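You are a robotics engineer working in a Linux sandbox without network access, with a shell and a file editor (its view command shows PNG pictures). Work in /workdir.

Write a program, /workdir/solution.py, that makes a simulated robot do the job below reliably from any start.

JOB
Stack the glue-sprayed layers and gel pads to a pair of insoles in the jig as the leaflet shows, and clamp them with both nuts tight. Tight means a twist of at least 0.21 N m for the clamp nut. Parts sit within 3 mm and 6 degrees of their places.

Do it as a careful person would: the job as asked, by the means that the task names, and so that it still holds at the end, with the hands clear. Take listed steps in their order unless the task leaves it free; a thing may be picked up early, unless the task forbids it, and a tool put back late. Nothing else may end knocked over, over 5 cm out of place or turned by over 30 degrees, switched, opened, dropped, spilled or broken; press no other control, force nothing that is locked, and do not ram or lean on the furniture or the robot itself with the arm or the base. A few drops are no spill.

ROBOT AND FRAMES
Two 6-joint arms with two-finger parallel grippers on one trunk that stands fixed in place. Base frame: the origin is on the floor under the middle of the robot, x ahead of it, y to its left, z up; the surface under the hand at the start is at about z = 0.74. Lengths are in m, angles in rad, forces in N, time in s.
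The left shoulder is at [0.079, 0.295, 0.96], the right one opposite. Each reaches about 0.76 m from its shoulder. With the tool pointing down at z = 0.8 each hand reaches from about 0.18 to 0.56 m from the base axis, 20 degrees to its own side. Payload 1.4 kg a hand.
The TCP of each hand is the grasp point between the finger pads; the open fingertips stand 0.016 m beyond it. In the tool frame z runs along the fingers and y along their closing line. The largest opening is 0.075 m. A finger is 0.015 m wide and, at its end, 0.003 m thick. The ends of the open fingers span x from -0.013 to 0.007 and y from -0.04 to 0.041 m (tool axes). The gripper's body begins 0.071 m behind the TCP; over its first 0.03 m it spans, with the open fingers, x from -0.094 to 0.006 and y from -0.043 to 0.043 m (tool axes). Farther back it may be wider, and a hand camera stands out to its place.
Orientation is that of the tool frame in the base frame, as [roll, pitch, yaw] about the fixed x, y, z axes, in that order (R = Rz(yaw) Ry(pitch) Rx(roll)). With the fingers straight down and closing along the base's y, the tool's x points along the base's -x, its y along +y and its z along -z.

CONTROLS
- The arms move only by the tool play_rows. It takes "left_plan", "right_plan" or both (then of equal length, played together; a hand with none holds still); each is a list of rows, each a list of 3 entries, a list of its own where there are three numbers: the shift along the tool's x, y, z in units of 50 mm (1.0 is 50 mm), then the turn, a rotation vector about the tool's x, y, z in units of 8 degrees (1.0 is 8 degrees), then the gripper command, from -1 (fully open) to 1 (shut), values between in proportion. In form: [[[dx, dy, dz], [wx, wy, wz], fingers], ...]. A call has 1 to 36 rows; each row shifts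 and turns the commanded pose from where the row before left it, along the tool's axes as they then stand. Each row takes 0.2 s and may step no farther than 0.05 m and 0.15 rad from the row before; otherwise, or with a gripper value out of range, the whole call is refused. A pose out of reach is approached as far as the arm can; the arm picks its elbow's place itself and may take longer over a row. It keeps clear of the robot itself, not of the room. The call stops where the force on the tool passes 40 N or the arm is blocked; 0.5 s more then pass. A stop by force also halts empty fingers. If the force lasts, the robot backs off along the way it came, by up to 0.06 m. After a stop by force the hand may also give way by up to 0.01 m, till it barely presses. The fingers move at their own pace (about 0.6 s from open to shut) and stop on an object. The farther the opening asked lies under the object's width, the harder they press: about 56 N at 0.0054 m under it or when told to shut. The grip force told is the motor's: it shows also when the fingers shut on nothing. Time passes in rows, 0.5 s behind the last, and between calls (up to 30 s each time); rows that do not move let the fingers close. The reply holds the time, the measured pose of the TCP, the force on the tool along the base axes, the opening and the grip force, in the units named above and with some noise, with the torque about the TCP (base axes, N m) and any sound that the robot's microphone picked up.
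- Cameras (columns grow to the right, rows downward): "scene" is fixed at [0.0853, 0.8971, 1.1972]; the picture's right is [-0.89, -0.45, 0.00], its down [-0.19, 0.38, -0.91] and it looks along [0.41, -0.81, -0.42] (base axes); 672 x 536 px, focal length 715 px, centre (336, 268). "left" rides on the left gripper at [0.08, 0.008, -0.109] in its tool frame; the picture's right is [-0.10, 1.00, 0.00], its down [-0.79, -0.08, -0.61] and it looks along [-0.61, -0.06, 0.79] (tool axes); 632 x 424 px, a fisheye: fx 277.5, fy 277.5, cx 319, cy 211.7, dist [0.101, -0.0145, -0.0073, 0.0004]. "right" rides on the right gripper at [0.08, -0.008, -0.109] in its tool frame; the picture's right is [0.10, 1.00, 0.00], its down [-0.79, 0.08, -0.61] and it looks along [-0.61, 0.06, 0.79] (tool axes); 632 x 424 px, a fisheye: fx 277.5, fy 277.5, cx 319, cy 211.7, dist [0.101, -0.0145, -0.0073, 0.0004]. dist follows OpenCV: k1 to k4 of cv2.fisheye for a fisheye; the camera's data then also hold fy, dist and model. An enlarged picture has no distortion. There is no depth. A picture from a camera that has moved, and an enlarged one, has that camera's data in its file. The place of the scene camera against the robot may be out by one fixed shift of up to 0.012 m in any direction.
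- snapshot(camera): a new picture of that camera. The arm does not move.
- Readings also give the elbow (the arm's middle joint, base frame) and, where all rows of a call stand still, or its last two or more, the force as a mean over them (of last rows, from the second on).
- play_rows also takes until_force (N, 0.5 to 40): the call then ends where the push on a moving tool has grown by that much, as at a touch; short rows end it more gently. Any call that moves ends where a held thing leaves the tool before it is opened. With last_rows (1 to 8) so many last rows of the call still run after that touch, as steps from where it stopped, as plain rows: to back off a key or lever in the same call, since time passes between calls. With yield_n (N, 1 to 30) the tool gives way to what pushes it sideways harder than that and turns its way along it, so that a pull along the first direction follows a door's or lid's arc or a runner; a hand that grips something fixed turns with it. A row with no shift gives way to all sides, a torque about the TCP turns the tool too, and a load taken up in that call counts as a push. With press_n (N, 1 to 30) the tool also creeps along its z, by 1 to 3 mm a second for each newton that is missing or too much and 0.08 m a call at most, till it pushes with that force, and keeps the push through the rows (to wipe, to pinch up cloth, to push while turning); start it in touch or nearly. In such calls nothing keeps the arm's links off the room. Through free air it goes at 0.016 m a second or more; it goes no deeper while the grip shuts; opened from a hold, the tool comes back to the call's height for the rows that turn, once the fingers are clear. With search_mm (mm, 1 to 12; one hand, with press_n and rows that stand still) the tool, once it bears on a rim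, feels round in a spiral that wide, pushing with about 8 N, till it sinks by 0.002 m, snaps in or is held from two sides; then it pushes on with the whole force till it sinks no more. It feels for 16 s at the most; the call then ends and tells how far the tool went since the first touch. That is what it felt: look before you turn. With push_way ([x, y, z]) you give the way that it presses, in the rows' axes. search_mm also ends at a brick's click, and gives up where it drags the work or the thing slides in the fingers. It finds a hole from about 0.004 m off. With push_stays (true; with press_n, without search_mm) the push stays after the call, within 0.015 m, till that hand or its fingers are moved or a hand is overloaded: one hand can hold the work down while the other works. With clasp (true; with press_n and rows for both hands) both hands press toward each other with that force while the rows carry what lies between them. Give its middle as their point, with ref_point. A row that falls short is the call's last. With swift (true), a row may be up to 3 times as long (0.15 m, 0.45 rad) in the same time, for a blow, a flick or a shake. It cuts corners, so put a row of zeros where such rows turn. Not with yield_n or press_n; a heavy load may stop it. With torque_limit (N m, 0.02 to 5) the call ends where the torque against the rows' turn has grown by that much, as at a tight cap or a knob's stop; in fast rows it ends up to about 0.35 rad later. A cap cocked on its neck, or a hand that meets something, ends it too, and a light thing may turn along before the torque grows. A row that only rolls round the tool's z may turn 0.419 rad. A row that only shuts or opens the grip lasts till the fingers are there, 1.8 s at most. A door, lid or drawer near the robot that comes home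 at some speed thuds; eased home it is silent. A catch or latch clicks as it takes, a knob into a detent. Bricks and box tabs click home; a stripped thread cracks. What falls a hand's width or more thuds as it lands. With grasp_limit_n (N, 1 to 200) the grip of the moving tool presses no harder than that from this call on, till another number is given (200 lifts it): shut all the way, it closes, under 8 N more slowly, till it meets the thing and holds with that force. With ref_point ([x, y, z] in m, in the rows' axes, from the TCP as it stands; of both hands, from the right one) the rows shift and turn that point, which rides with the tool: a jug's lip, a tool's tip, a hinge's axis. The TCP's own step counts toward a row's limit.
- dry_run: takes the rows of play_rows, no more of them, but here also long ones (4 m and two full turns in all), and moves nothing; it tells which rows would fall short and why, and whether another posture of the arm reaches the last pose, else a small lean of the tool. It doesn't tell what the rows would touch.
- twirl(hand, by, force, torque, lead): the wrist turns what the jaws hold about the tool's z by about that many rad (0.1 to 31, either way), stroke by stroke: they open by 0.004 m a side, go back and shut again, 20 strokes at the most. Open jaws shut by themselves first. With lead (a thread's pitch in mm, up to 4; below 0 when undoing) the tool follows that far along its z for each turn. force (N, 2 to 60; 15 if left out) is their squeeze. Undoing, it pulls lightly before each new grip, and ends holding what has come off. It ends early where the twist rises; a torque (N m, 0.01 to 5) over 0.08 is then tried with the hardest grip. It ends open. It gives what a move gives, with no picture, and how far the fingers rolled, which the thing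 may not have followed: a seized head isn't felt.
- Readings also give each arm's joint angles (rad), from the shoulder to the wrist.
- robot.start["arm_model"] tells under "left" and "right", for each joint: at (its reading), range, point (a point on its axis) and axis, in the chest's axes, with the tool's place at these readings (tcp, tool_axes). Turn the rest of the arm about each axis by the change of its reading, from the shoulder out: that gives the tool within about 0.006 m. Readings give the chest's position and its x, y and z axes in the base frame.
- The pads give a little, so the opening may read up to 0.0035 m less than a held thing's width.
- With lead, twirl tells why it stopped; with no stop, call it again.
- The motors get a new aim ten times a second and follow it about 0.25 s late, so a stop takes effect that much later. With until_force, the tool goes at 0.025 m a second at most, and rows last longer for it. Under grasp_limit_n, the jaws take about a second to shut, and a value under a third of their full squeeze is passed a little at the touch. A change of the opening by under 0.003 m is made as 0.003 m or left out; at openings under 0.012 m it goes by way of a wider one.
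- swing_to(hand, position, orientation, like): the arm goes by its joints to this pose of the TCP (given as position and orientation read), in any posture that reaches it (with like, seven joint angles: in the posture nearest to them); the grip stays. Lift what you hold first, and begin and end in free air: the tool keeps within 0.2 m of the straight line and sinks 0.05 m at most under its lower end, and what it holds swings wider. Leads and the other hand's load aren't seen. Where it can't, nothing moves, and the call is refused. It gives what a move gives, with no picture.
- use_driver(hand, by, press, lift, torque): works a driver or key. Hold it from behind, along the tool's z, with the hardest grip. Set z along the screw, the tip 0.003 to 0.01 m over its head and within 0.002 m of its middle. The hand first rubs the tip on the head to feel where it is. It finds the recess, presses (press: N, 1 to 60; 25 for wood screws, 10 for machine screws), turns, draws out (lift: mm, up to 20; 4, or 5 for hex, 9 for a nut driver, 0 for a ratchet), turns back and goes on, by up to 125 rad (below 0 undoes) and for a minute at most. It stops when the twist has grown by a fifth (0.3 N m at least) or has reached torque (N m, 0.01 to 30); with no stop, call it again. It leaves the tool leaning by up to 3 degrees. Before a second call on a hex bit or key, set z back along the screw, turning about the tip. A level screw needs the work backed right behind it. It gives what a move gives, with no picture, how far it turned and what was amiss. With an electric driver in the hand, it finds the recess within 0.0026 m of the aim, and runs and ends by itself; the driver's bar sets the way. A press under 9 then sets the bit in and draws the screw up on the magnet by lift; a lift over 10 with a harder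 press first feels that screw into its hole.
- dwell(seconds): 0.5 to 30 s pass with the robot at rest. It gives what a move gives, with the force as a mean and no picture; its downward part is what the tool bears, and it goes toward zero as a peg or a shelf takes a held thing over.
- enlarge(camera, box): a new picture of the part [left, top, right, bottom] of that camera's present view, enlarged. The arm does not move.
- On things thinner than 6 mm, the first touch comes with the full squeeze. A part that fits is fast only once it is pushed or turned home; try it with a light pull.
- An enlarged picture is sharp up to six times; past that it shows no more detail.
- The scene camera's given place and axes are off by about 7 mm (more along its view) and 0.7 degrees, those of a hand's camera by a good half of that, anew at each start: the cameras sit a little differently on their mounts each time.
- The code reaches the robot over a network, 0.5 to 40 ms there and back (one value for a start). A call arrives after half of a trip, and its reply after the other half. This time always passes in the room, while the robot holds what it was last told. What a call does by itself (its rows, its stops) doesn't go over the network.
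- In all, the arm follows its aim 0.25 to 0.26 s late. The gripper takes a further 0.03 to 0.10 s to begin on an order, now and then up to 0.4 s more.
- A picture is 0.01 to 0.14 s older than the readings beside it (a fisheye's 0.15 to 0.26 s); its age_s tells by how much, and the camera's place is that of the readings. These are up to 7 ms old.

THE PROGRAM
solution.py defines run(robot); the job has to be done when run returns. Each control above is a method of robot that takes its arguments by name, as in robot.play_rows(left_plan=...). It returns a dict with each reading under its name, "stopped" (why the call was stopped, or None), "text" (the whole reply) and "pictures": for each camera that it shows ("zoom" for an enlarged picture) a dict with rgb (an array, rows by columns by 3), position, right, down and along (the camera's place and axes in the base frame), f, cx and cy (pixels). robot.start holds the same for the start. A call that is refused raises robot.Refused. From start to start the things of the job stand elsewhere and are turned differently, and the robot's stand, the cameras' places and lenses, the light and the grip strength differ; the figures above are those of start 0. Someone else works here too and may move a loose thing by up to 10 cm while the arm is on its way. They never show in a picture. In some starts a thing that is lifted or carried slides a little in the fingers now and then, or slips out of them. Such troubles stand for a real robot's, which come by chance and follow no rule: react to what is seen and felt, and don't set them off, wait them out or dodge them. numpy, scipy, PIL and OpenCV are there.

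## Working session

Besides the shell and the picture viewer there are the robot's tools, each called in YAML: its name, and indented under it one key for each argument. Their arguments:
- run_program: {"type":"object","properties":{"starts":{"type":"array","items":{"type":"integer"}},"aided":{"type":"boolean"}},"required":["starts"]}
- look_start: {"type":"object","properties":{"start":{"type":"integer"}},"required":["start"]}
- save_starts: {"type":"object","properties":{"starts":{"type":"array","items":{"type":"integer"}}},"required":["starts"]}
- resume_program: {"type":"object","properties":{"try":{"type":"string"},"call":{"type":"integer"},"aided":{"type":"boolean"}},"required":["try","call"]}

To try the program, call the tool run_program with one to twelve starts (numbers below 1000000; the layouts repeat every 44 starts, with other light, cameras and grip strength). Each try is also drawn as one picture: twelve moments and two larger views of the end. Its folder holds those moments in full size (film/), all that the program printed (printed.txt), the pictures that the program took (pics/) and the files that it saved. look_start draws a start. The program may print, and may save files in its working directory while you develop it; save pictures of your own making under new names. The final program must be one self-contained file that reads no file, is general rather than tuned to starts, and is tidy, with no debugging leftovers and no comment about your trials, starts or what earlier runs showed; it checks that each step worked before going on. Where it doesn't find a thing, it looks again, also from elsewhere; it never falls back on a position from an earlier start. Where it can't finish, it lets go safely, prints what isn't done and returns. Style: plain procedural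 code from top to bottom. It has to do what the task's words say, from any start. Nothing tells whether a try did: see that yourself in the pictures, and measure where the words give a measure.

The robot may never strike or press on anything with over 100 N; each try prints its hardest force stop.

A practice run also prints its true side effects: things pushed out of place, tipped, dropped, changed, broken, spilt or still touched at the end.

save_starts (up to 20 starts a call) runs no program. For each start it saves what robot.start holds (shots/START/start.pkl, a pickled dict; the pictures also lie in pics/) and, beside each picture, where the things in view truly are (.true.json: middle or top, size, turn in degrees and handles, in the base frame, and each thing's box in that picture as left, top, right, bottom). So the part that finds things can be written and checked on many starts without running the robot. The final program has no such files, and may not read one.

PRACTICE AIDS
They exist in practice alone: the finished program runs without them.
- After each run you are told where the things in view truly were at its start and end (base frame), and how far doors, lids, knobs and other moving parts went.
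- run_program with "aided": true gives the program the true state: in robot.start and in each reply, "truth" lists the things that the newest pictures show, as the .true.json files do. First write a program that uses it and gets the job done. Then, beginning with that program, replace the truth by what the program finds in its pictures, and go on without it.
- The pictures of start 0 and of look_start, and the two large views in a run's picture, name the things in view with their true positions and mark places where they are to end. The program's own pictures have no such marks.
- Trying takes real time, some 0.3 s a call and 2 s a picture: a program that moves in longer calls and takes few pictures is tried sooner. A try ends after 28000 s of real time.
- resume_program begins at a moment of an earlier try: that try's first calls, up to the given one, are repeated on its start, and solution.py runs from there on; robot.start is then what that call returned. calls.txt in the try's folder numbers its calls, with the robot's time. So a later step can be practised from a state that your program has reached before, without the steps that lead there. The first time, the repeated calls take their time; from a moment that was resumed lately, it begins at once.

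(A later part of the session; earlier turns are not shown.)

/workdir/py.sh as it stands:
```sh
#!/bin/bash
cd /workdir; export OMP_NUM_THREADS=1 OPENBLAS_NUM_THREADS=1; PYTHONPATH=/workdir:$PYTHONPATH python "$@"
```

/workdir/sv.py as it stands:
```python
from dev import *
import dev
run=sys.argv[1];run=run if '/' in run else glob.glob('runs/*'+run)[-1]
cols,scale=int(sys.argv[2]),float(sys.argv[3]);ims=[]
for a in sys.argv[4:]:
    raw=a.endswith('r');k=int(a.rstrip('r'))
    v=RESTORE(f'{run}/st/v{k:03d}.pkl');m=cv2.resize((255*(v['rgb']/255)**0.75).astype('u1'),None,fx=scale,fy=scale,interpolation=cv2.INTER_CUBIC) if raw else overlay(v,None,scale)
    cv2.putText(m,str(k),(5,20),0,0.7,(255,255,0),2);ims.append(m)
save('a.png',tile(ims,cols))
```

run_program:
  starts: [34,35,36,37,38,39,40,41,42,43,54,64]

```text
start 34: the program ran to its end; ended at 1375 s after 718 calls; force stops 0; side effects: none; picture: runs/058_start34/film.png
truly, at the start (base frame, m): lay-up jig middle [0.495, 0.01, 0.772], turned -90.0 degrees; left-foot fibre board middle [0.534, 0.219, 0.758], turned -88.0 degrees; left-foot cut-out foam layer middle [0.53, 0.319, 0.759], turned -88.0 degrees; left-foot top cover middle [0.526, 0.419, 0.758], turned -88.0 degrees; left-foot press block middle [0.37, 0.256, 0.756], turned 2.0 degrees; heel gel pad middle [0.397, 0.432, 0.758], turned -88.0 degrees; arch gel pad middle [0.328, 0.44, 0.758], turned -88.0 degrees; ball gel pad middle [0.325, 0.389, 0.758], turned -88.0 degrees; toe gel pad middle [0.396, 0.385, 0.758], turned -88.0 degrees; right-foot fibre board middle [0.528, -0.212, 0.758], turned -96.0 degrees; right-foot cut-out foam layer middle [0.519, -0.312, 0.759], turned -96.0 degrees; right-foot top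 cover middle [0.509, -0.412, 0.758], turned -96.0 degrees; right-foot press block middle [0.362, -0.241, 0.756], turned 174.0 degrees; heel gel pad middle [0.38, -0.418, 0.758], turned -96.0 degrees; arch gel pad middle [0.311, -0.421, 0.758], turned -96.0 degrees; ball gel pad middle [0.311, -0.371, 0.758], turned -96.0 degrees
truly, at the end (base frame, m): lay-up jig middle [0.495, 0.01, 0.772], turned -90.0 degrees; left-foot fibre board middle [0.494, 0.062, 0.755], turned -90.0 degrees; left-foot cut-out foam layer middle [0.494, 0.063, 0.759], turned -90.0 degrees; left-foot top cover middle [0.494, 0.063, 0.763], turned -90.0 degrees; left-foot press block middle [0.496, 0.062, 0.772], turned -90.0 degrees; right-foot fibre board middle [0.495, -0.041, 0.755], turned -90.0 degrees; right-foot cut-out foam layer middle [0.494, -0.043, 0.759], turned -90.0 degrees; right-foot top cover middle [0.495, -0.042, 0.763], turned -90.0 degrees; right-foot press block middle [0.495, -0.042, 0.772], turned -90.0 degrees; clamp bar middle [0.495, 0.01, 0.783], turned -90.0 degrees; clamp nut middle [0.495, 0.113, 0.795], turned 164.0 degrees; clamp nut middle [0.495, -0.093, 0.794], turned -118.0 degrees; left-foot layer board middle [0.464, 0.31, 0.748], turned -88.0 degrees; right-foot layer board middle [0.453, -0.3, 0.748], turned -96.0 degrees; work t-shirt middle [0.653, 0.631, 0.788], its own corners (two of the hem, then the upper outer ends) [[0.661, 0.537, 0.748], [0.634, 0.642, 0.746], [0.782, 0.551, 0.756], [0.593, 0.563, 0.745]], the middle of its top edge [0.685, 0.742, 0.748], 12% lying open
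Trying again: stopped in row 9 (right hand): the held thing left the tool; the commanded pose is now the measured one
The insoles are laid up and both nuts are tight.

start 35: the program ran to its end; ended at 1539 s after 785 calls; force stops 0; side effects: none; picture: runs/058_start35/film.png
truly, at the start (base frame, m): lay-up jig middle [0.495, 0.06, 0.772], turned -90.0 degrees; left-foot fibre board middle [0.522, 0.261, 0.758], turned -90.0 degrees; left-foot cut-out foam layer middle [0.522, 0.361, 0.759], turned -90.0 degrees; left-foot top cover middle [0.522, 0.461, 0.758], turned -90.0 degrees; left-foot press block middle [0.359, 0.305, 0.756], turned 0.0 degrees; heel gel pad middle [0.393, 0.48, 0.758], turned -90.0 degrees; arch gel pad middle [0.325, 0.49, 0.758], turned -90.0 degrees; ball gel pad middle [0.32, 0.44, 0.758], turned -90.0 degrees; toe gel pad middle [0.39, 0.433, 0.758], turned -90.0 degrees; right-foot fibre board middle [0.521, -0.141, 0.758], turned -90.0 degrees; right-foot cut-out foam layer middle [0.521, -0.241, 0.759], turned -90.0 degrees; right-foot top cover middle [0.521, -0.341, 0.758], turned -90.0 degrees; right-foot press block middle [0.359, -0.186, 0.756], turned 180.0 degrees; heel gel pad middle [0.393, -0.36, 0.758], turned -90.0 degrees; arch gel pad middle [0.325, -0.37, 0.758], turned -90.0 degrees; ball gel pad middle [0.32, -0.32, 0.758], turned -90.0 degrees
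truly, at the end (base frame, m): lay-up jig middle [0.491, 0.06, 0.772], turned -89.0 degrees; left-foot fibre board middle [0.49, 0.113, 0.755], turned -89.0 degrees; left-foot cut-out foam layer middle [0.49, 0.113, 0.759], turned -89.0 degrees; left-foot top cover middle [0.491, 0.113, 0.763], turned -89.0 degrees; left-foot press block middle [0.491, 0.113, 0.772], turned -89.0 degrees; right-foot fibre board middle [0.492, 0.007, 0.755], turned -89.0 degrees; right-foot cut-out foam layer middle [0.491, 0.008, 0.759], turned -89.0 degrees; right-foot top cover middle [0.491, 0.008, 0.763], turned -89.0 degrees; right-foot press block middle [0.491, 0.008, 0.772], turned -89.0 degrees; clamp bar middle [0.491, 0.06, 0.783], turned -89.0 degrees; clamp nut middle [0.49, 0.163, 0.795], turned -168.0 degrees; clamp nut middle [0.493, -0.043, 0.795], turned -44.0 degrees; left-foot layer board middle [0.455, 0.355, 0.748], turned -90.0 degrees; right-foot layer board middle [0.455, -0.235, 0.748], turned -90.0 degrees; work t-shirt middle [0.653, 0.681, 0.788], its own corners (two of the hem, then the upper outer ends) [[0.661, 0.587, 0.748], [0.634, 0.692, 0.746], [0.782, 0.601, 0.756], [0.593, 0.613, 0.745]], the middle of its top edge [0.685, 0.792, 0.748], 12% lying open
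Trying again: the left block isn't where it was
The insoles are laid up and both nuts are tight.

start 36: the program ran to its end; ended at 1423 s after 759 calls; force stops 0; side effects: none; picture: runs/058_start36/film.png
truly, at the start (base frame, m): lay-up jig middle [0.595, -0.04, 0.772], turned -90.0 degrees; left-foot fibre board middle [0.622, 0.161, 0.758], turned -90.0 degrees; left-foot cut-out foam layer middle [0.622, 0.261, 0.759], turned -90.0 degrees; left-foot top cover middle [0.622, 0.361, 0.758], turned -90.0 degrees; left-foot press block middle [0.459, 0.205, 0.756], turned 0.0 degrees; heel gel pad middle [0.493, 0.38, 0.758], turned -90.0 degrees; arch gel pad middle [0.425, 0.39, 0.758], turned -90.0 degrees; ball gel pad middle [0.42, 0.34, 0.758], turned -90.0 degrees; toe gel pad middle [0.49, 0.333, 0.758], turned -90.0 degrees; right-foot fibre board middle [0.621, -0.241, 0.758], turned -90.0 degrees; right-foot cut-out foam layer middle [0.621, -0.341, 0.759], turned -90.0 degrees; right-foot top cover middle [0.621, -0.441, 0.758], turned -90.0 degrees; right-foot press block middle [0.459, -0.286, 0.756], turned 180.0 degrees; heel gel pad middle [0.493, -0.46, 0.758], turned -90.0 degrees; arch gel pad middle [0.425, -0.47, 0.758], turned -90.0 degrees; ball gel pad middle [0.42, -0.42, 0.758], turned -90.0 degrees
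truly, at the end (base frame, m): lay-up jig middle [0.587, -0.041, 0.772], turned -89.0 degrees; left-foot fibre board middle [0.586, 0.011, 0.755], turned -89.0 degrees; left-foot cut-out foam layer middle [0.586, 0.011, 0.759], turned -89.0 degrees; left-foot top cover middle [0.587, 0.013, 0.763], turned -89.0 degrees; left-foot press block middle [0.587, 0.011, 0.772], turned -89.0 degrees; right-foot fibre board middle [0.587, -0.093, 0.755], turned -89.0 degrees; right-foot cut-out foam layer middle [0.587, -0.093, 0.759], turned -89.0 degrees; right-foot top cover middle [0.587, -0.093, 0.763], turned -89.0 degrees; right-foot press block middle [0.587, -0.094, 0.772], turned -89.0 degrees; clamp bar middle [0.586, -0.041, 0.783], turned -89.0 degrees; clamp nut middle [0.585, 0.062, 0.795], turned -155.0 degrees; clamp nut middle [0.589, -0.144, 0.795], turned -154.0 degrees; left-foot layer board middle [0.555, 0.255, 0.748], turned -90.0 degrees; right-foot layer board middle [0.555, -0.335, 0.748], turned -90.0 degrees; work t-shirt middle [0.753, 0.581, 0.788], its own corners (two of the hem, then the upper outer ends) [[0.761, 0.487, 0.748], [0.733, 0.592, 0.746], [0.882, 0.501, 0.756], [0.693, 0.512, 0.745]], the middle of its top edge [0.785, 0.692, 0.748], 12% lying open
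The insoles are laid up and both nuts are tight.

start 37: the program ran to its end; ended at 1572 s after 832 calls; force stops 0; side effects: none; picture: runs/058_start37/film.png
truly, at the start (base frame, m): lay-up jig middle [0.545, -0.09, 0.772], turned -90.0 degrees; left-foot fibre board middle [0.571, 0.111, 0.758], turned -90.0 degrees; left-foot cut-out foam layer middle [0.572, 0.211, 0.759], turned -90.0 degrees; left-foot top cover middle [0.572, 0.311, 0.758], turned -90.0 degrees; left-foot press block middle [0.409, 0.155, 0.756], turned 0.0 degrees; heel gel pad middle [0.443, 0.33, 0.758], turned -90.0 degrees; arch gel pad middle [0.375, 0.34, 0.758], turned -90.0 degrees; ball gel pad middle [0.37, 0.29, 0.758], turned -90.0 degrees; toe gel pad middle [0.44, 0.283, 0.758], turned -90.0 degrees; right-foot fibre board middle [0.581, -0.309, 0.758], turned -92.0 degrees; right-foot cut-out foam layer middle [0.577, -0.409, 0.759], turned -92.0 degrees; right-foot top cover middle [0.573, -0.509, 0.758], turned -92.0 degrees; right-foot press block middle [0.416, -0.347, 0.756], turned 178.0 degrees; heel gel pad middle [0.444, -0.523, 0.758], turned -92.0 degrees; arch gel pad middle [0.375, -0.53, 0.758], turned -92.0 degrees; ball gel pad middle [0.372, -0.48, 0.758], turned -92.0 degrees
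truly, at the end (base frame, m): lay-up jig middle [0.557, -0.086, 0.772], turned -88.0 degrees; left-foot fibre board middle [0.557, -0.035, 0.755], turned -89.0 degrees; left-foot cut-out foam layer middle [0.557, -0.035, 0.759], turned -89.0 degrees; left-foot top cover middle [0.557, -0.033, 0.763], turned -89.0 degrees; left-foot press block middle [0.556, -0.033, 0.772], turned -88.0 degrees; right-foot fibre board middle [0.559, -0.138, 0.755], turned -89.0 degrees; right-foot cut-out foam layer middle [0.558, -0.139, 0.759], turned -89.0 degrees; right-foot top cover middle [0.56, -0.14, 0.763], turned -88.0 degrees; right-foot press block middle [0.558, -0.139, 0.772], turned -89.0 degrees; clamp bar middle [0.557, -0.086, 0.783], turned -88.0 degrees; clamp nut middle [0.554, 0.017, 0.795], turned -70.0 degrees; clamp nut middle [0.56, -0.189, 0.795], turned -158.0 degrees; left-foot layer board middle [0.505, 0.205, 0.748], turned -90.0 degrees; right-foot layer board middle [0.511, -0.4, 0.748], turned -92.0 degrees; work t-shirt middle [0.703, 0.531, 0.788], its own corners (two of the hem, then the upper outer ends) [[0.711, 0.437, 0.748], [0.683, 0.542, 0.746], [0.832, 0.451, 0.756], [0.643, 0.463, 0.745]], the middle of its top edge [0.735, 0.642, 0.748], 12% lying open
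The insoles are laid up and both nuts are tight.

start 38: the program ran to its end; ended at 1648 s after 923 calls; force stops 0; side effects: none; picture: runs/058_start38/film.png
truly, at the start (base frame, m): lay-up jig middle [0.645, -0.09, 0.772], turned -90.0 degrees; left-foot fibre board middle [0.697, 0.118, 0.758], turned -90.0 degrees; left-foot cut-out foam layer middle [0.697, 0.218, 0.759], turned -90.0 degrees; left-foot top cover middle [0.697, 0.318, 0.758], turned -90.0 degrees; left-foot press block middle [0.534, 0.163, 0.756], turned 0.0 degrees; heel gel pad middle [0.569, 0.338, 0.758], turned -90.0 degrees; arch gel pad middle [0.501, 0.348, 0.758], turned -90.0 degrees; ball gel pad middle [0.496, 0.298, 0.758], turned -90.0 degrees; toe gel pad middle [0.566, 0.291, 0.758], turned -90.0 degrees; right-foot fibre board middle [0.671, -0.291, 0.758], turned -91.0 degrees; right-foot cut-out foam layer middle [0.669, -0.391, 0.759], turned -91.0 degrees; right-foot top cover middle [0.666, -0.491, 0.758], turned -91.0 degrees; right-foot press block middle [0.507, -0.332, 0.756], turned 179.0 degrees; heel gel pad middle [0.538, -0.508, 0.758], turned -91.0 degrees; arch gel pad middle [0.469, -0.516, 0.758], turned -91.0 degrees; ball gel pad middle [0.466, -0.466, 0.758], turned -91.0 degrees
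truly, at the end (base frame, m): lay-up jig middle [0.614, -0.093, 0.772], turned -89.0 degrees; left-foot fibre board middle [0.613, -0.042, 0.755], turned -89.0 degrees; left-foot cut-out foam layer middle [0.612, -0.04, 0.759], turned -88.0 degrees; left-foot top cover middle [0.611, -0.04, 0.763], turned -89.0 degrees; left-foot press block middle [0.613, -0.04, 0.772], turned -89.0 degrees; right-foot fibre board middle [0.615, -0.145, 0.755], turned -89.0 degrees; right-foot cut-out foam layer middle [0.614, -0.146, 0.759], turned -89.0 degrees; right-foot top cover middle [0.614, -0.146, 0.763], turned -89.0 degrees; right-foot press block middle [0.615, -0.145, 0.772], turned -88.0 degrees; clamp bar middle [0.613, -0.094, 0.783], turned -89.0 degrees; clamp nut middle [0.612, 0.01, 0.795], turned -65.0 degrees; clamp nut middle [0.616, -0.196, 0.795], turned 171.0 degrees; left-foot layer board middle [0.631, 0.213, 0.748], turned -90.0 degrees; right-foot layer board middle [0.602, -0.384, 0.748], turned -91.0 degrees; work t-shirt middle [0.803, 0.531, 0.788], its own corners (two of the hem, then the upper outer ends) [[0.811, 0.437, 0.748], [0.783, 0.542, 0.746], [0.932, 0.451, 0.756], [0.743, 0.462, 0.745]], the middle of its top edge [0.835, 0.642, 0.748], 12% lying open; laundry tub middle [0.825, 0.54, 0.782], turned 0.0 degrees
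The insoles are laid up and both nuts are tight.

start 39: the program ran to its end; ended at 1725 s after 896 calls; force stops 0; side effects: none; picture: runs/058_start39/film.png
truly, at the start (base frame, m): lay-up jig middle [0.595, -0.04, 0.772], turned -90.0 degrees; left-foot fibre board middle [0.624, 0.165, 0.758], turned -88.0 degrees; left-foot cut-out foam layer middle [0.621, 0.265, 0.759], turned -88.0 degrees; left-foot top cover middle [0.617, 0.365, 0.758], turned -88.0 degrees; left-foot press block middle [0.46, 0.204, 0.756], turned 2.0 degrees; heel gel pad middle [0.488, 0.38, 0.758], turned -88.0 degrees; arch gel pad middle [0.42, 0.387, 0.758], turned -88.0 degrees; ball gel pad middle [0.417, 0.337, 0.758], turned -88.0 degrees; toe gel pad middle [0.487, 0.333, 0.758], turned -88.0 degrees; right-foot fibre board middle [0.601, -0.244, 0.758], turned -89.0 degrees; right-foot cut-out foam layer middle [0.603, -0.344, 0.759], turned -89.0 degrees; right-foot top cover middle [0.605, -0.444, 0.758], turned -89.0 degrees; right-foot press block middle [0.439, -0.292, 0.756], turned -179.0 degrees; heel gel pad middle [0.477, -0.466, 0.758], turned -89.0 degrees; arch gel pad middle [0.409, -0.477, 0.758], turned -89.0 degrees; ball gel pad middle [0.403, -0.427, 0.758], turned -89.0 degrees
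truly, at the end (base frame, m): lay-up jig middle [0.58, -0.038, 0.772], turned -90.0 degrees; left-foot fibre board middle [0.579, 0.013, 0.755], turned -91.0 degrees; left-foot cut-out foam layer middle [0.579, 0.014, 0.759], turned -90.0 degrees; left-foot top cover middle [0.581, 0.013, 0.763], turned -90.0 degrees; left-foot press block middle [0.58, 0.013, 0.772], turned -90.0 degrees; right-foot fibre board middle [0.58, -0.09, 0.755], turned -90.0 degrees; right-foot cut-out foam layer middle [0.579, -0.091, 0.759], turned -90.0 degrees; right-foot top cover middle [0.581, -0.091, 0.763], turned -90.0 degrees; right-foot press block middle [0.581, -0.091, 0.772], turned -90.0 degrees; clamp bar middle [0.58, -0.038, 0.783], turned -91.0 degrees; clamp nut middle [0.58, 0.065, 0.795], turned 80.0 degrees; clamp nut middle [0.58, -0.141, 0.795], turned -91.0 degrees; left-foot layer board middle [0.555, 0.257, 0.748], turned -88.0 degrees; right-foot layer board middle [0.536, -0.339, 0.748], turned -89.0 degrees; work t-shirt middle [0.753, 0.581, 0.788], its own corners (two of the hem, then the upper outer ends) [[0.761, 0.487, 0.748], [0.733, 0.592, 0.746], [0.882, 0.501, 0.756], [0.693, 0.512, 0.745]], the middle of its top edge [0.785, 0.692, 0.748], 12% lying open
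Trying again: the bar isn't where it was
Trying again: the bar doesn't lie on the blocks
Trying again: the bar doesn't lie on the blocks
Trying again: the bar doesn't lie on the blocks
Trying again: the bar doesn't lie on the blocks
Trying again: the bar doesn't lie on the blocks
Trying again: the bar doesn't lie on the blocks
The insoles are laid up and both nuts are tight.

start 40: the program ran to its end; ended at 1426 s after 758 calls; force stops 0; side effects: none; picture: runs/058_start40/film.png
truly, at the start (base frame, m): lay-up jig middle [0.495, -0.09, 0.772], turned -90.0 degrees; left-foot fibre board middle [0.509, 0.117, 0.758], turned -91.0 degrees; left-foot cut-out foam layer middle [0.51, 0.217, 0.759], turned -91.0 degrees; left-foot top cover middle [0.511, 0.317, 0.758], turned -91.0 degrees; left-foot press block middle [0.347, 0.163, 0.756], turned -1.0 degrees; heel gel pad middle [0.383, 0.338, 0.758], turned -91.0 degrees; arch gel pad middle [0.315, 0.348, 0.758], turned -91.0 degrees; ball gel pad middle [0.309, 0.298, 0.758], turned -91.0 degrees; toe gel pad middle [0.379, 0.291, 0.758], turned -91.0 degrees; right-foot fibre board middle [0.53, -0.296, 0.758], turned -92.0 degrees; right-foot cut-out foam layer middle [0.526, -0.396, 0.759], turned -92.0 degrees; right-foot top cover middle [0.523, -0.496, 0.758], turned -92.0 degrees; right-foot press block middle [0.366, -0.335, 0.756], turned 178.0 degrees; heel gel pad middle [0.393, -0.511, 0.758], turned -92.0 degrees; arch gel pad middle [0.325, -0.518, 0.758], turned -92.0 degrees; ball gel pad middle [0.322, -0.468, 0.758], turned -92.0 degrees
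truly, at the end (base frame, m): lay-up jig middle [0.465, -0.092, 0.772], turned -89.0 degrees; left-foot fibre board middle [0.464, -0.04, 0.755], turned -90.0 degrees; left-foot cut-out foam layer middle [0.464, -0.039, 0.759], turned -89.0 degrees; left-foot top cover middle [0.464, -0.039, 0.763], turned -89.0 degrees; left-foot press block middle [0.466, -0.039, 0.772], turned -89.0 degrees; right-foot fibre board middle [0.464, -0.143, 0.755], turned -89.0 degrees; right-foot cut-out foam layer middle [0.465, -0.144, 0.759], turned -90.0 degrees; right-foot top cover middle [0.465, -0.144, 0.763], turned -89.0 degrees; right-foot press block middle [0.465, -0.144, 0.772], turned -89.0 degrees; clamp bar middle [0.464, -0.092, 0.783], turned -89.0 degrees; clamp nut middle [0.464, 0.011, 0.795], turned 152.0 degrees; clamp nut middle [0.466, -0.195, 0.795], turned -148.0 degrees; left-foot layer board middle [0.443, 0.212, 0.748], turned -91.0 degrees; right-foot layer board middle [0.46, -0.388, 0.748], turned -92.0 degrees; work t-shirt middle [0.653, 0.531, 0.788], its own corners (two of the hem, then the upper outer ends) [[0.661, 0.437, 0.748], [0.633, 0.542, 0.746], [0.782, 0.451, 0.756], [0.593, 0.463, 0.745]], the middle of its top edge [0.685, 0.642, 0.748], 12% lying open
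The insoles are laid up and both nuts are tight.

start 41: the program ran to its end; ended at 1768 s after 1003 calls; force stops 0; side effects: none; picture: runs/058_start41/film.png
truly, at the start (base frame, m): lay-up jig middle [0.545, -0.04, 0.772], turned -90.0 degrees; left-foot fibre board middle [0.572, 0.161, 0.758], turned -90.0 degrees; left-foot cut-out foam layer middle [0.572, 0.261, 0.759], turned -90.0 degrees; left-foot top cover middle [0.572, 0.361, 0.758], turned -90.0 degrees; left-foot press block middle [0.409, 0.205, 0.756], turned 0.0 degrees; heel gel pad middle [0.443, 0.38, 0.758], turned -90.0 degrees; arch gel pad middle [0.375, 0.39, 0.758], turned -90.0 degrees; ball gel pad middle [0.37, 0.34, 0.758], turned -90.0 degrees; toe gel pad middle [0.44, 0.333, 0.758], turned -90.0 degrees; right-foot fibre board middle [0.556, -0.246, 0.758], turned -89.0 degrees; right-foot cut-out foam layer middle [0.558, -0.346, 0.759], turned -89.0 degrees; right-foot top cover middle [0.56, -0.446, 0.758], turned -89.0 degrees; right-foot press block middle [0.394, -0.294, 0.756], turned -179.0 degrees; heel gel pad middle [0.432, -0.468, 0.758], turned -89.0 degrees; arch gel pad middle [0.364, -0.479, 0.758], turned -89.0 degrees; ball gel pad middle [0.358, -0.429, 0.758], turned -89.0 degrees
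truly, at the end (base frame, m): lay-up jig middle [0.533, -0.038, 0.772], turned -90.0 degrees; left-foot fibre board middle [0.533, 0.014, 0.755], turned -91.0 degrees; left-foot cut-out foam layer middle [0.534, 0.016, 0.759], turned -91.0 degrees; left-foot top cover middle [0.535, 0.015, 0.763], turned -91.0 degrees; left-foot press block middle [0.534, 0.013, 0.772], turned -90.0 degrees; right-foot fibre board middle [0.534, -0.089, 0.755], turned -90.0 degrees; right-foot cut-out foam layer middle [0.533, -0.09, 0.759], turned -91.0 degrees; right-foot top cover middle [0.533, -0.089, 0.763], turned -90.0 degrees; right-foot press block middle [0.532, -0.09, 0.772], turned -90.0 degrees; clamp bar middle [0.533, -0.039, 0.783], turned -90.0 degrees; clamp nut middle [0.534, 0.065, 0.795], turned -2.0 degrees; clamp nut middle [0.533, -0.141, 0.794], turned -106.0 degrees; left-foot layer board middle [0.505, 0.255, 0.748], turned -90.0 degrees; right-foot layer board middle [0.491, -0.342, 0.748], turned -89.0 degrees; work t-shirt middle [0.703, 0.581, 0.788], its own corners (two of the hem, then the upper outer ends) [[0.711, 0.487, 0.748], [0.683, 0.592, 0.746], [0.832, 0.501, 0.756], [0.643, 0.513, 0.745]], the middle of its top edge [0.735, 0.692, 0.748], 12% lying open
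Trying again: the fingers missed the right nut on its stud
The insoles are laid up and both nuts are tight.

start 42: the program ran to its end; ended at 1599 s after 841 calls; force stops 0; side effects: none; picture: runs/058_start42/film.png
truly, at the start (base frame, m): lay-up jig middle [0.595, 0.01, 0.772], turned -90.0 degrees; left-foot fibre board middle [0.634, 0.21, 0.758], turned -94.0 degrees; left-foot cut-out foam layer middle [0.641, 0.31, 0.759], turned -94.0 degrees; left-foot top cover middle [0.647, 0.41, 0.758], turned -94.0 degrees; left-foot press block middle [0.475, 0.265, 0.756], turned -4.0 degrees; heel gel pad middle [0.52, 0.437, 0.758], turned -94.0 degrees; arch gel pad middle [0.453, 0.451, 0.758], turned -94.0 degrees; ball gel pad middle [0.445, 0.401, 0.758], turned -94.0 degrees; toe gel pad middle [0.514, 0.39, 0.758], turned -94.0 degrees; right-foot fibre board middle [0.612, -0.206, 0.758], turned -86.0 degrees; right-foot cut-out foam layer middle [0.62, -0.306, 0.759], turned -86.0 degrees; right-foot top cover middle [0.627, -0.405, 0.758], turned -86.0 degrees; right-foot press block middle [0.453, -0.263, 0.756], turned -176.0 degrees; heel gel pad middle [0.501, -0.434, 0.758], turned -86.0 degrees; arch gel pad middle [0.434, -0.45, 0.758], turned -86.0 degrees; ball gel pad middle [0.425, -0.4, 0.758], turned -86.0 degrees
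truly, at the end (base frame, m): lay-up jig middle [0.566, 0.011, 0.772], turned -88.0 degrees; left-foot fibre board middle [0.564, 0.063, 0.755], turned -88.0 degrees; left-foot cut-out foam layer middle [0.563, 0.064, 0.759], turned -88.0 degrees; left-foot top cover middle [0.563, 0.063, 0.763], turned -88.0 degrees; left-foot press block middle [0.563, 0.063, 0.772], turned -88.0 degrees; right-foot fibre board middle [0.567, -0.041, 0.755], turned -89.0 degrees; right-foot cut-out foam layer middle [0.567, -0.041, 0.759], turned -88.0 degrees; right-foot top cover middle [0.569, -0.041, 0.763], turned -88.0 degrees; right-foot press block middle [0.569, -0.041, 0.772], turned -88.0 degrees; clamp bar middle [0.565, 0.011, 0.783], turned -88.0 degrees; clamp nut middle [0.562, 0.114, 0.795], turned -118.0 degrees; clamp nut middle [0.569, -0.092, 0.795], turned 87.0 degrees; left-foot layer board middle [0.574, 0.308, 0.748], turned -94.0 degrees; right-foot layer board middle [0.553, -0.305, 0.748], turned -86.0 degrees; work t-shirt middle [0.753, 0.631, 0.788], its own corners (two of the hem, then the upper outer ends) [[0.761, 0.537, 0.748], [0.734, 0.642, 0.746], [0.882, 0.551, 0.756], [0.693, 0.562, 0.745]], the middle of its top edge [0.785, 0.742, 0.748], 12% lying open; laundry tub middle [0.775, 0.64, 0.782], turned 0.0 degrees
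Trying again: the left toe doesn't lie flush in its cut-out
Trying again: the right block isn't where it was
The insoles are laid up and both nuts are tight.

start 43: the program ran to its end; ended at 1568 s after 849 calls; force stops 0; side effects: none; picture: runs/058_start43/film.png
truly, at the start (base frame, m): lay-up jig middle [0.545, 0.06, 0.772], turned -90.0 degrees; left-foot fibre board middle [0.578, 0.269, 0.758], turned -90.0 degrees; left-foot cut-out foam layer middle [0.578, 0.369, 0.759], turned -90.0 degrees; left-foot top cover middle [0.577, 0.469, 0.758], turned -90.0 degrees; left-foot press block middle [0.415, 0.313, 0.756], turned 0.0 degrees; heel gel pad middle [0.448, 0.487, 0.758], turned -90.0 degrees; arch gel pad middle [0.38, 0.497, 0.758], turned -90.0 degrees; ball gel pad middle [0.376, 0.447, 0.758], turned -90.0 degrees; toe gel pad middle [0.446, 0.44, 0.758], turned -90.0 degrees; right-foot fibre board middle [0.571, -0.141, 0.758], turned -90.0 degrees; right-foot cut-out foam layer middle [0.571, -0.241, 0.759], turned -90.0 degrees; right-foot top cover middle [0.571, -0.341, 0.758], turned -90.0 degrees; right-foot press block middle [0.409, -0.186, 0.756], turned 180.0 degrees; heel gel pad middle [0.443, -0.36, 0.758], turned -90.0 degrees; arch gel pad middle [0.375, -0.37, 0.758], turned -90.0 degrees; ball gel pad middle [0.37, -0.32, 0.758], turned -90.0 degrees
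truly, at the end (base frame, m): lay-up jig middle [0.534, 0.058, 0.772], turned -89.0 degrees; left-foot fibre board middle [0.532, 0.11, 0.755], turned -89.0 degrees; left-foot cut-out foam layer middle [0.532, 0.111, 0.759], turned -89.0 degrees; left-foot top cover middle [0.533, 0.111, 0.763], turned -89.0 degrees; left-foot press block middle [0.532, 0.11, 0.772], turned -89.0 degrees; right-foot fibre board middle [0.534, 0.007, 0.755], turned -89.0 degrees; right-foot cut-out foam layer middle [0.534, 0.006, 0.759], turned -89.0 degrees; right-foot top cover middle [0.534, 0.006, 0.763], turned -89.0 degrees; right-foot press block middle [0.533, 0.005, 0.772], turned -89.0 degrees; clamp bar middle [0.533, 0.058, 0.783], turned -89.0 degrees; clamp nut middle [0.532, 0.161, 0.795], turned 159.0 degrees; clamp nut middle [0.535, -0.045, 0.795], turned -177.0 degrees; left-foot layer board middle [0.511, 0.363, 0.748], turned -90.0 degrees; right-foot layer board middle [0.505, -0.235, 0.748], turned -90.0 degrees; work t-shirt middle [0.703, 0.681, 0.788], its own corners (two of the hem, then the upper outer ends) [[0.711, 0.587, 0.748], [0.684, 0.692, 0.746], [0.832, 0.601, 0.756], [0.643, 0.613, 0.745]], the middle of its top edge [0.735, 0.792, 0.748], 12% lying open
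The insoles are laid up and both nuts are tight.

start 54: the program ran to its end; ended at 1435 s after 756 calls; force stops 0; side effects: none; picture: runs/058_start54/film.png
truly, at the start (base frame, m): lay-up jig middle [0.545, 0.01, 0.772], turned -90.0 degrees; left-foot fibre board middle [0.572, 0.211, 0.758], turned -90.0 degrees; left-foot cut-out foam layer middle [0.571, 0.311, 0.759], turned -90.0 degrees; left-foot top cover middle [0.57, 0.411, 0.758], turned -90.0 degrees; left-foot press block middle [0.409, 0.254, 0.756], turned 0.0 degrees; heel gel pad middle [0.442, 0.429, 0.758], turned -90.0 degrees; arch gel pad middle [0.374, 0.439, 0.758], turned -90.0 degrees; ball gel pad middle [0.369, 0.389, 0.758], turned -90.0 degrees; toe gel pad middle [0.439, 0.382, 0.758], turned -90.0 degrees; right-foot fibre board middle [0.571, -0.191, 0.758], turned -90.0 degrees; right-foot cut-out foam layer middle [0.571, -0.291, 0.759], turned -90.0 degrees; right-foot top cover middle [0.571, -0.391, 0.758], turned -90.0 degrees; right-foot press block middle [0.409, -0.236, 0.756], turned 180.0 degrees; heel gel pad middle [0.443, -0.41, 0.758], turned -90.0 degrees; arch gel pad middle [0.375, -0.42, 0.758], turned -90.0 degrees; ball gel pad middle [0.37, -0.37, 0.758], turned -90.0 degrees
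truly, at the end (base frame, m): lay-up jig middle [0.514, 0.01, 0.772], turned -91.0 degrees; left-foot fibre board middle [0.514, 0.062, 0.755], turned -91.0 degrees; left-foot cut-out foam layer middle [0.513, 0.062, 0.759], turned -90.0 degrees; left-foot top cover middle [0.514, 0.061, 0.763], turned -91.0 degrees; left-foot press block middle [0.514, 0.063, 0.772], turned -91.0 degrees; right-foot fibre board middle [0.513, -0.042, 0.755], turned -90.0 degrees; right-foot cut-out foam layer middle [0.512, -0.042, 0.759], turned -90.0 degrees; right-foot top cover middle [0.514, -0.043, 0.763], turned -90.0 degrees; right-foot press block middle [0.513, -0.043, 0.772], turned -90.0 degrees; clamp bar middle [0.513, 0.009, 0.783], turned -91.0 degrees; clamp nut middle [0.515, 0.112, 0.795], turned 168.0 degrees; clamp nut middle [0.512, -0.093, 0.795], turned -142.0 degrees; right-foot layer board middle [0.505, -0.285, 0.748], turned -90.0 degrees; left-foot layer board middle [0.505, 0.304, 0.748], turned -90.0 degrees; work t-shirt middle [0.703, 0.631, 0.788], its own corners (two of the hem, then the upper outer ends) [[0.711, 0.537, 0.748], [0.684, 0.642, 0.746], [0.832, 0.551, 0.756], [0.643, 0.563, 0.745]], the middle of its top edge [0.735, 0.742, 0.748], 12% lying open
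The insoles are laid up and both nuts are tight.

start 64: the program ran to its end; ended at 1792 s after 891 calls; force stops 0; side effects: none; picture: runs/058_start64/film.png
truly, at the start (base frame, m): lay-up jig middle [0.465, -0.09, 0.772], turned 91.0 degrees; left-foot fibre board middle [0.522, 0.127, 0.758], turned -87.0 degrees; left-foot cut-out foam layer middle [0.517, 0.226, 0.759], turned -87.0 degrees; left-foot top cover middle [0.511, 0.326, 0.758], turned -87.0 degrees; left-foot press block middle [0.357, 0.162, 0.756], turned 3.0 degrees; heel gel pad middle [0.382, 0.338, 0.758], turned -87.0 degrees; arch gel pad middle [0.314, 0.345, 0.758], turned -87.0 degrees; ball gel pad middle [0.311, 0.294, 0.758], turned -87.0 degrees; toe gel pad middle [0.382, 0.291, 0.758], turned -87.0 degrees; right-foot fibre board middle [0.506, -0.31, 0.758], turned -91.0 degrees; right-foot cut-out foam layer middle [0.504, -0.41, 0.759], turned -91.0 degrees; right-foot top cover middle [0.502, -0.51, 0.758], turned -91.0 degrees; right-foot press block middle [0.342, -0.352, 0.756], turned 179.0 degrees; heel gel pad middle [0.373, -0.527, 0.758], turned -91.0 degrees; arch gel pad middle [0.305, -0.536, 0.758], turned -91.0 degrees; ball gel pad middle [0.301, -0.485, 0.758], turned -91.0 degrees
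truly, at the end (base frame, m): lay-up jig middle [0.343, -0.085, 0.772], turned 90.0 degrees; left-foot fibre board middle [0.343, -0.136, 0.755], turned 90.0 degrees; left-foot cut-out foam layer middle [0.342, -0.135, 0.759], turned 91.0 degrees; left-foot top cover middle [0.344, -0.137, 0.763], turned 90.0 degrees; left-foot press block middle [0.344, -0.137, 0.772], turned 90.0 degrees; right-foot fibre board middle [0.343, -0.033, 0.755], turned 91.0 degrees; right-foot cut-out foam layer middle [0.342, -0.033, 0.759], turned 91.0 degrees; right-foot top cover middle [0.342, -0.032, 0.763], turned 90.0 degrees; right-foot press block middle [0.342, -0.033, 0.772], turned 90.0 degrees; clamp bar middle [0.342, -0.084, 0.783], turned -90.0 degrees; clamp nut middle [0.342, 0.018, 0.795], turned -156.0 degrees; clamp nut middle [0.343, -0.188, 0.795], turned 95.0 degrees; right-foot layer board middle [0.438, -0.403, 0.748], turned -91.0 degrees; left-foot layer board middle [0.451, 0.217, 0.748], turned -87.0 degrees; work t-shirt middle [0.653, 0.531, 0.788], its own corners (two of the hem, then the upper outer ends) [[0.661, 0.437, 0.748], [0.633, 0.542, 0.746], [0.782, 0.451, 0.756], [0.593, 0.463, 0.745]], the middle of its top edge [0.685, 0.642, 0.748], 12% lying open
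Trying again: the left board isn't where it was
The insoles are laid up and both nuts are tight.
Trying again: the left hand doesn't reach [ 0.21 -0.    0.74]
Trying again: the left hand doesn't reach [ 0.21 -0.    0.74]
Trying again: the left hand doesn't reach [ 0.21 -0.    0.74]
Trying again: the left hand doesn't reach [ 0.21 -0.    0.74]
Trying again: the left hand doesn't reach [ 0.21 -0.    0.74]
Trying again: the left hand doesn't reach [ 0.21 -0.    0.74]
Trying again: the left hand doesn't reach [ 0.21 -0.    0.74]
Trying again: the left hand doesn't reach [ 0.21 -0.    0.74]
Trying again: the left hand doesn't reach [ 0.21 -0.    0.74]
Trying again: the left hand doesn't reach [ 0.21 -0.    0.74]
Not done: the jig isn't in place
```

```bash
cd /workdir; for r in runs/058_*; do echo "$r empty: $(grep ' empty ' $r/log.txt | awk '{printf "%s/%s ",$3,$4}')"; echo "   twists: $(grep TWISTS $r/log.txt | sed 's/.*(//;s/)//' | awk '{printf "%d:%s ",NF,$NF}')"; done; grep -n "" runs/058_start39/log.txt | grep -i "bar\b" | grep -v "look\|seed" | cut -c1-170 | tail -40
```

```text
runs/058_start34 empty: 0.01/0.41 -0.11/0.16 -0.02/0.51 0.36/1.17 0.10/0.16 0.56/0.50 -0.06/0.08 0.28/0.20 
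   twists: 5:0.56 12:0.58 5:0.66 
runs/058_start35 empty: -0.27/0.08 -0.00/0.00 0.45/1.42 0.00/-0.00 -0.25/0.08 0.64/0.49 -0.32/-0.03 -0.07/-0.06 
   twists: 3:0.58 3:0.66 3:0.63 
runs/058_start36 empty: 0.08/0.41 -0.04/0.26 -0.01/0.54 -0.00/0.52 0.05/0.18 -0.02/0.15 -0.09/0.13 0.18/0.45 
   twists: 9:0.54 5:0.55 7:0.56 
runs/058_start37 empty: 0.32/0.75 0.62/1.03 0.33/1.54 0.10/0.82 0.14/0.24 0.16/0.30 -0.01/0.39 0.42/1.08 
   twists: 8:0.08 3:0.62 13:0.53 3:0.74 
runs/058_start38 empty: -0.03/0.18 0.01/0.26 -0.13/0.36 0.50/1.55 0.64/0.50 0.07/0.19 0.17/0.21 0.13/0.36 
   twists: 3:0.55 8:0.09 2:0.54 3:0.62 
runs/058_start39 empty: 0.10/0.49 -0.03/0.23 -0.06/0.41 0.52/1.48 0.03/0.15 -0.06/0.12 -0.18/0.11 0.03/0.26 
   twists: 7:0.54 3:0.64 3:0.60 
runs/058_start40 empty: -0.11/0.13 0.61/0.88 -0.11/0.34 -0.09/0.35 0.62/0.56 0.19/0.25 -0.11/0.06 0.46/1.18 
   twists: 5:0.56 4:0.53 5:0.68 
runs/058_start41 empty: -0.14/0.16 -0.13/0.15 -0.09/0.34 0.48/1.29 0.17/0.15 0.01/0.13 -0.16/0.05 -0.17/0.05 
   twists: 6:0.59 9:0.17 10:0.07 10:0.12 8:0.00 9:0.07 8:0.12 9:0.03 9:0.04 3:0.53 8:0.08 9:0.14 21:0.56 
runs/058_start42 empty: -0.01/0.32 0.27/0.59 -0.04/0.55 -0.04/0.50 -0.02/0.18 0.10/0.19 -0.15/0.15 -0.18/0.08 
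   twists: 3:0.68 14:0.61 3:0.75 
runs/058_start43 empty: 0.54/0.96 -0.15/0.18 -0.04/0.48 0.39/1.37 -0.05/0.16 0.22/0.23 -0.20/0.10 -0.06/0.09 
   twists: 9:0.10 3:0.61 8:0.17 8:0.17 12:0.56 3:0.61 
runs/058_start54 empty: -0.12/0.21 0.03/0.32 -0.10/0.41 -0.08/0.39 0.54/0.31 0.11/0.19 -0.11/0.07 -0.07/0.10 
   twists: 8:0.06 2:0.53 3:0.59 2:0.57 
runs/058_start64 empty: 0.11/0.38 -0.07/0.18 0.00/0.52 -0.13/0.33 0.62/0.64 0.67/0.70 0.49/1.11 0.46/1.27 
   twists: 4:0.74 5:0.56 3:0.62 
60:[71] LOAD bar 137/0.81 [1.2 -0.0 -2.4 0.0 0.6 0.0] 21.10
61:[72] PUT bar [-4.1 2.3 2.5 0.4 1.0 -0.0]
62:[73] === checkpoint bar clock 161.20 real 222 cpu 41
383:[465] grasp bar 16.00 0.00 0.00 16.20
385:[468] BEFORE bar 196/0.82
387:[470] GRIP bar 21.10
389:[475] LOAD bar 133/0.95 [0.0 0.0 -0.1 0.0 0.1 0.0] 21.10
393:[478] LOAD bar 137/0.94 [-1.4 0.1 0.5 0.0 0.3 0.0] 21.10
404:[490] PLACED bar [0.6 0.1 3.1 0.1 1.0 -0.1] [1.6 4.7] 180/0.89
405:[490] MISHAP the bar doesn't lie on the blocks
406:[491] grasp bar 6.00 0.00 0.00 7.39
408:[494] BEFORE bar 183/0.87
410:[496] GRIP bar 21.10
414:[501] PLACED bar [-0.0 -0.1 3.7 0.0 0.7 -0.0] [2.6 4.7] 178/0.86
415:[501] MISHAP the bar doesn't lie on the blocks
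416:[502] grasp bar 6.00 0.00 0.00 7.35
418:[505] BEFORE bar 184/0.83
420:[508] GRIP bar 21.10
425:[514] PLACED bar [0.3 -0.1 3.7 0.0 0.8 -0.0] [2.4 5.0] 180/0.88
426:[514] MISHAP the bar doesn't lie on the blocks
427:[515] grasp bar 6.00 0.00 0.00 7.43
429:[518] BEFORE bar 184/0.83
431:[521] GRIP bar 21.10
436:[527] PLACED bar [0.1 -0.1 3.9 0.0 0.8 -0.1] [2.6 5.2] 178/0.90
437:[527] MISHAP the bar doesn't lie on the blocks
438:[528] grasp bar 6.00 0.00 0.00 7.43
440:[531] BEFORE bar 184/0.86
442:[533] GRIP bar 21.10
447:[539] PLACED bar [0.2 -0.5 3.7 0.1 0.8 -0.2] [2.4 5.0] 181/0.88
448:[539] MISHAP the bar doesn't lie on the blocks
449:[540] grasp bar 6.00 0.00 0.00 7.43
451:[543] BEFORE bar 183/0.86
453:[546] GRIP bar 21.10
458:[552] PLACED bar [0.2 -0.6 3.9 0.1 0.9 -0.1] [2.4 5.3] 180/0.90
459:[552] MISHAP the bar doesn't lie on the blocks
460:[553] grasp bar 6.00 0.00 0.00 7.60
462:[556] BEFORE bar 183/0.85
464:[559] GRIP bar 21.10
470:[566] PLACED bar [0.2 -0.2 2.7 -0.0 0.4 -0.4] [2.1 3.2] 179/0.84
471:[566] === checkpoint bar clock 1112.10 real 1739 cpu 80
```

```bash
cd /workdir; grep -n "" runs/058_start39/log.txt | awk -F'[][]' '($2>=478 && $2<=514) || ($2>=556 && $2<=600)' | cut -c1-210; ./py.sh sv.py runs/058_start39 2 1.3 514r 514 566r 566
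```

```text
392:[478] look right [1.6 -2.2 0.1 1.6 2.6 4.2] Ltray:94/0.99 Lboard:115/0.97 Lfoam:108/0.69 Lcover:118/0.99 Lblock:184/0.99 Rboard:44/0.93 Rfoam:70/0.93 Rcover:70/0.66 Rblock:161/0.88 jig:205/0.63 bar:137/0.94
393:[478] LOAD bar 137/0.94 [-1.4 0.1 0.5 0.0 0.3 0.0] 21.10
394:[479] look left [-0.8 0.7 1.4 -3.4 1.7 -2.4] Ltray:153/0.97 Lfoam:77/0.70 Lcover:76/0.76 Lblock:146/0.93 Rboard:63/0.98 Rfoam:54/0.50 Rcover:59/0.92 Rblock:74/0.88 jig:245/0.80 Lnut:175/0.81 ODD Lboard:66/0
395:[479] WATCH [0.2 0.3 0.1 -1.7 -0.2 0.8]
396:[481] settled 1 [0.1 -0.2 0.7]
397:[482] slip [-3.7 -0.5 -1.2 -14.2 -14.0 89.2]
398:[483] slip [0.2 -0.6 -3.7 -14.3 -13.7 89.3]
399:[484] slip [1.6 -0.7 -7.6 -0.7 0.2 90.4]
400:[485] slip [0.4 -1.0 -17.5 -0.6 0.2 89.9]
401:[486] wiggle [-0.4 -0.8 2.7 -0.4 0.2 0.0]
402:[487] wiggle [-0.3 -0.9 2.4 -0.3 -0.1 -0.1]
403:[490] look right [1.2 -2.0 -0.1 -4.1 3.7 2.6] Ltray:104/0.97 Lboard:127/0.95 Lfoam:120/0.46 Lcover:130/0.95 Lblock:201/0.97 Rboard:12/1.00 Rfoam:59/0.98 jig:267/0.70 bar:180/0.89 ODD Rcover:56/0.16 Rblock:1
404:[490] PLACED bar [0.6 0.1 3.1 0.1 1.0 -0.1] [1.6 4.7] 180/0.89
405:[490] MISHAP the bar doesn't lie on the blocks
406:[491] grasp bar 6.00 0.00 0.00 7.39
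407:[494] look right [0.7 -2.5 0.0 -2.7 5.2 4.6] Ltray:81/0.99 Lboard:115/0.94 Lfoam:98/0.55 Lcover:111/0.95 Lblock:157/0.92 Rfoam:68/0.99 Rblock:194/0.82 jig:247/0.70 bar:183/0.87 ODD Rcover:57/0.02
408:[494] BEFORE bar 183/0.87
409:[495] settled 0 [-0.2 -1.0 -0.0]
410:[496] GRIP bar 21.10
411:[497] wiggle [2.1 0.9 3.4 -0.3 0.1 0.3]
412:[498] wiggle [2.2 0.4 2.8 0.0 0.2 0.2]
413:[501] look right [0.3 -2.2 -0.4 -2.5 5.0 5.3] Ltray:89/0.98 Lboard:128/0.95 Lfoam:115/0.59 Lcover:129/0.95 Lblock:195/0.94 Rfoam:54/0.98 Rblock:161/0.88 jig:261/0.74 bar:178/0.86 ODD Rcover:52/0.02
414:[501] PLACED bar [-0.0 -0.1 3.7 0.0 0.7 -0.0] [2.6 4.7] 178/0.86
415:[501] MISHAP the bar doesn't lie on the blocks
416:[502] grasp bar 6.00 0.00 0.00 7.35
417:[505] look right [0.5 -2.5 -0.1 -4.0 4.3 4.9] Ltray:81/0.99 Lboard:115/0.95 Lfoam:98/0.55 Lcover:108/0.96 Lblock:155/0.95 Rfoam:87/0.95 Rblock:203/0.83 jig:248/0.73 bar:184/0.83 ODD Rcover:64/0.02
418:[505] BEFORE bar 184/0.83
419:[507] settled 1 [-0.7 -2.1 1.1]
420:[508] GRIP bar 21.10
421:[509] wiggle [1.0 -0.1 3.1 -0.2 0.2 0.0]
422:[510] wiggle [0.5 0.4 3.1 -0.2 -0.1 -0.3]
423:[511] wiggle [1.8 0.5 3.0 -0.1 -0.1 0.0]
424:[514] look right [0.6 -1.9 -0.5 -3.6 2.3 3.9] Ltray:88/0.97 Lboard:128/0.95 Lfoam:115/0.50 Lcover:129/0.95 Lblock:194/0.99 Rfoam:54/0.94 Rblock:163/0.90 jig:260/0.81 bar:180/0.88 ODD Rcover:53/0.08
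425:[514] PLACED bar [0.3 -0.1 3.7 0.0 0.8 -0.0] [2.4 5.0] 180/0.88
426:[514] MISHAP the bar doesn't lie on the blocks
461:[556] look right [0.9 -1.6 0.2 -4.2 4.7 3.0] Ltray:79/1.00 Lboard:125/0.94 Lfoam:108/0.46 Lcover:117/0.95 Lblock:164/0.97 Rfoam:66/0.98 Rblock:189/0.87 jig:252/0.75 bar:183/0.85 ODD Rcover:56/0.02
462:[556] BEFORE bar 183/0.85
463:[558] settled 1 [-0.0 1.3 -0.9]
464:[559] GRIP bar 21.10
465:[560] wiggle [-0.6 0.3 3.7 -0.3 0.6 0.0]
466:[561] wiggle [-0.5 -0.0 3.6 -0.1 0.4 -0.2]
467:[562] wiggle [-0.5 -0.2 3.8 -0.1 0.3 -0.0]
468:[563] wiggle [0.7 0.2 3.2 0.2 0.1 -0.6]
469:[566] look right [0.8 -1.1 -0.6 -4.8 4.9 3.0] Ltray:87/0.99 Lboard:128/0.98 Lfoam:115/0.57 Lcover:129/0.98 Lblock:195/0.95 Rfoam:53/0.98 Rblock:161/0.89 jig:261/0.76 bar:179/0.84 ODD Rcover:51/0.02
470:[566] PLACED bar [0.2 -0.2 2.7 -0.0 0.4 -0.4] [2.1 3.2] 179/0.84
471:[566] === checkpoint bar clock 1112.10 real 1739 cpu 80
472:[567] nut grasp 4.83 40.00 50.21
473:[570] camera left 0.67 [1.4 0.2 1.2 -2.7 -6.3 2.9]
474:[570] look left [1.0 0.7 2.3 -2.9 -6.1 1.9] Ltray:166/0.89 Lboard:140/0.97 Lfoam:150/0.44 Lcover:145/0.89 Lblock:193/0.89 Lheel:13/0.92 Rboard:4/1.00 Rcover:7/1.00 Rblock:80/0.81 jig:347/0.61 Lnut:127/0.91 
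475:[570] BEFORE left nut 127/0.91
476:[574] settled 3 [0.9 -1.6 0.7]
477:[575] GRIP left nut 27.20
478:[575] nut lean left 0.00
479:[578] look left [-0.4 0.7 0.0 -1.5 -3.3 1.1] Ltray:146/1.00 Lboard:132/0.89 Lcover:129/0.93 Lblock:216/0.94 Rboard:64/0.58 Rfoam:95/0.51 Rcover:113/0.89 Rblock:150/0.91 jig:314/0.58 Lnut:89/0.88 ODD Lfoam:1
480:[578] LOAD left nut 89/0.88 [1.3 0.1 0.4 0.0 2.3 -0.0] 27.20
481:[579] PUT left nut [1.0 1.8 -0.3 0.2 -0.3 -0.1]
482:[582] look left [-0.6 -0.0 0.2 0.0 -3.8 -2.4] Ltray:140/0.99 Lboard:128/0.90 Lfoam:133/0.50 Lcover:128/0.94 Lblock:216/0.91 Rboard:89/0.78 Rfoam:111/0.58 Rcover:120/0.91 Rblock:166/0.91 jig:312/0.56 Lnut:13
483:[582] STOOD left nut 133/1.00 [0.8 1.5 0.0]
484:[585] look left [-0.4 0.8 0.9 -1.5 -1.3 -1.6] Ltray:136/0.99 Lboard:108/0.85 Lcover:95/0.98 Lblock:159/0.94 Rboard:48/0.83 Rfoam:91/0.52 Rcover:125/0.87 Rblock:212/0.89 jig:355/0.67 Lnut:133/0.98 ODD Lfoam:
485:[585] BEFORE left nut 133/0.98
486:[587] settled 1 [0.5 -0.6 -0.4]
487:[588] GRIP left nut 28.40
488:[591] look left [-0.0 0.6 0.7 0.1 0.9 -2.7] Ltray:103/0.98 Lboard:77/0.49 Lfoam:79/0.72 Lcover:86/0.92 Lblock:160/0.94 Rboard:123/0.96 Rfoam:108/0.49 Rcover:111/0.88 Rblock:195/0.93 jig:260/0.73 Lnut:91/0.9
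489:[591] LOAD left nut 91/0.97 [-0.0 -0.1 -0.1 -0.0 -0.3 0.0] 28.30
490:[593] look left [-0.5 0.2 0.9 -0.6 0.8 -2.0] Ltray:98/0.98 Lboard:85/0.51 Lfoam:87/0.68 Lcover:86/0.93 Lblock:157/0.91 Rboard:122/0.92 Rfoam:107/0.48 Rcover:111/0.87 Rblock:194/0.91 jig:230/0.78 Lnut:90/0.9
491:[593] LOAD left nut 90/0.91 [-0.1 -0.2 -0.0 -0.0 -0.4 0.0] 28.30
492:[593] settled 0 [0.3 0.7 0.4]
493:[594] slip [-3.2 0.0 -0.8 -0.0 -16.1 0.2]
494:[595] slip [0.3 -0.4 -1.7 0.1 -16.3 0.2]
495:[596] slip [1.0 -0.2 -6.5 -0.0 -0.1 -0.0]
496:[597] slip [0.1 -0.5 -8.9 -0.1 -0.1 0.1]
497:[598] stroke 28.30 [1.4 -0.8 -2.2]
```

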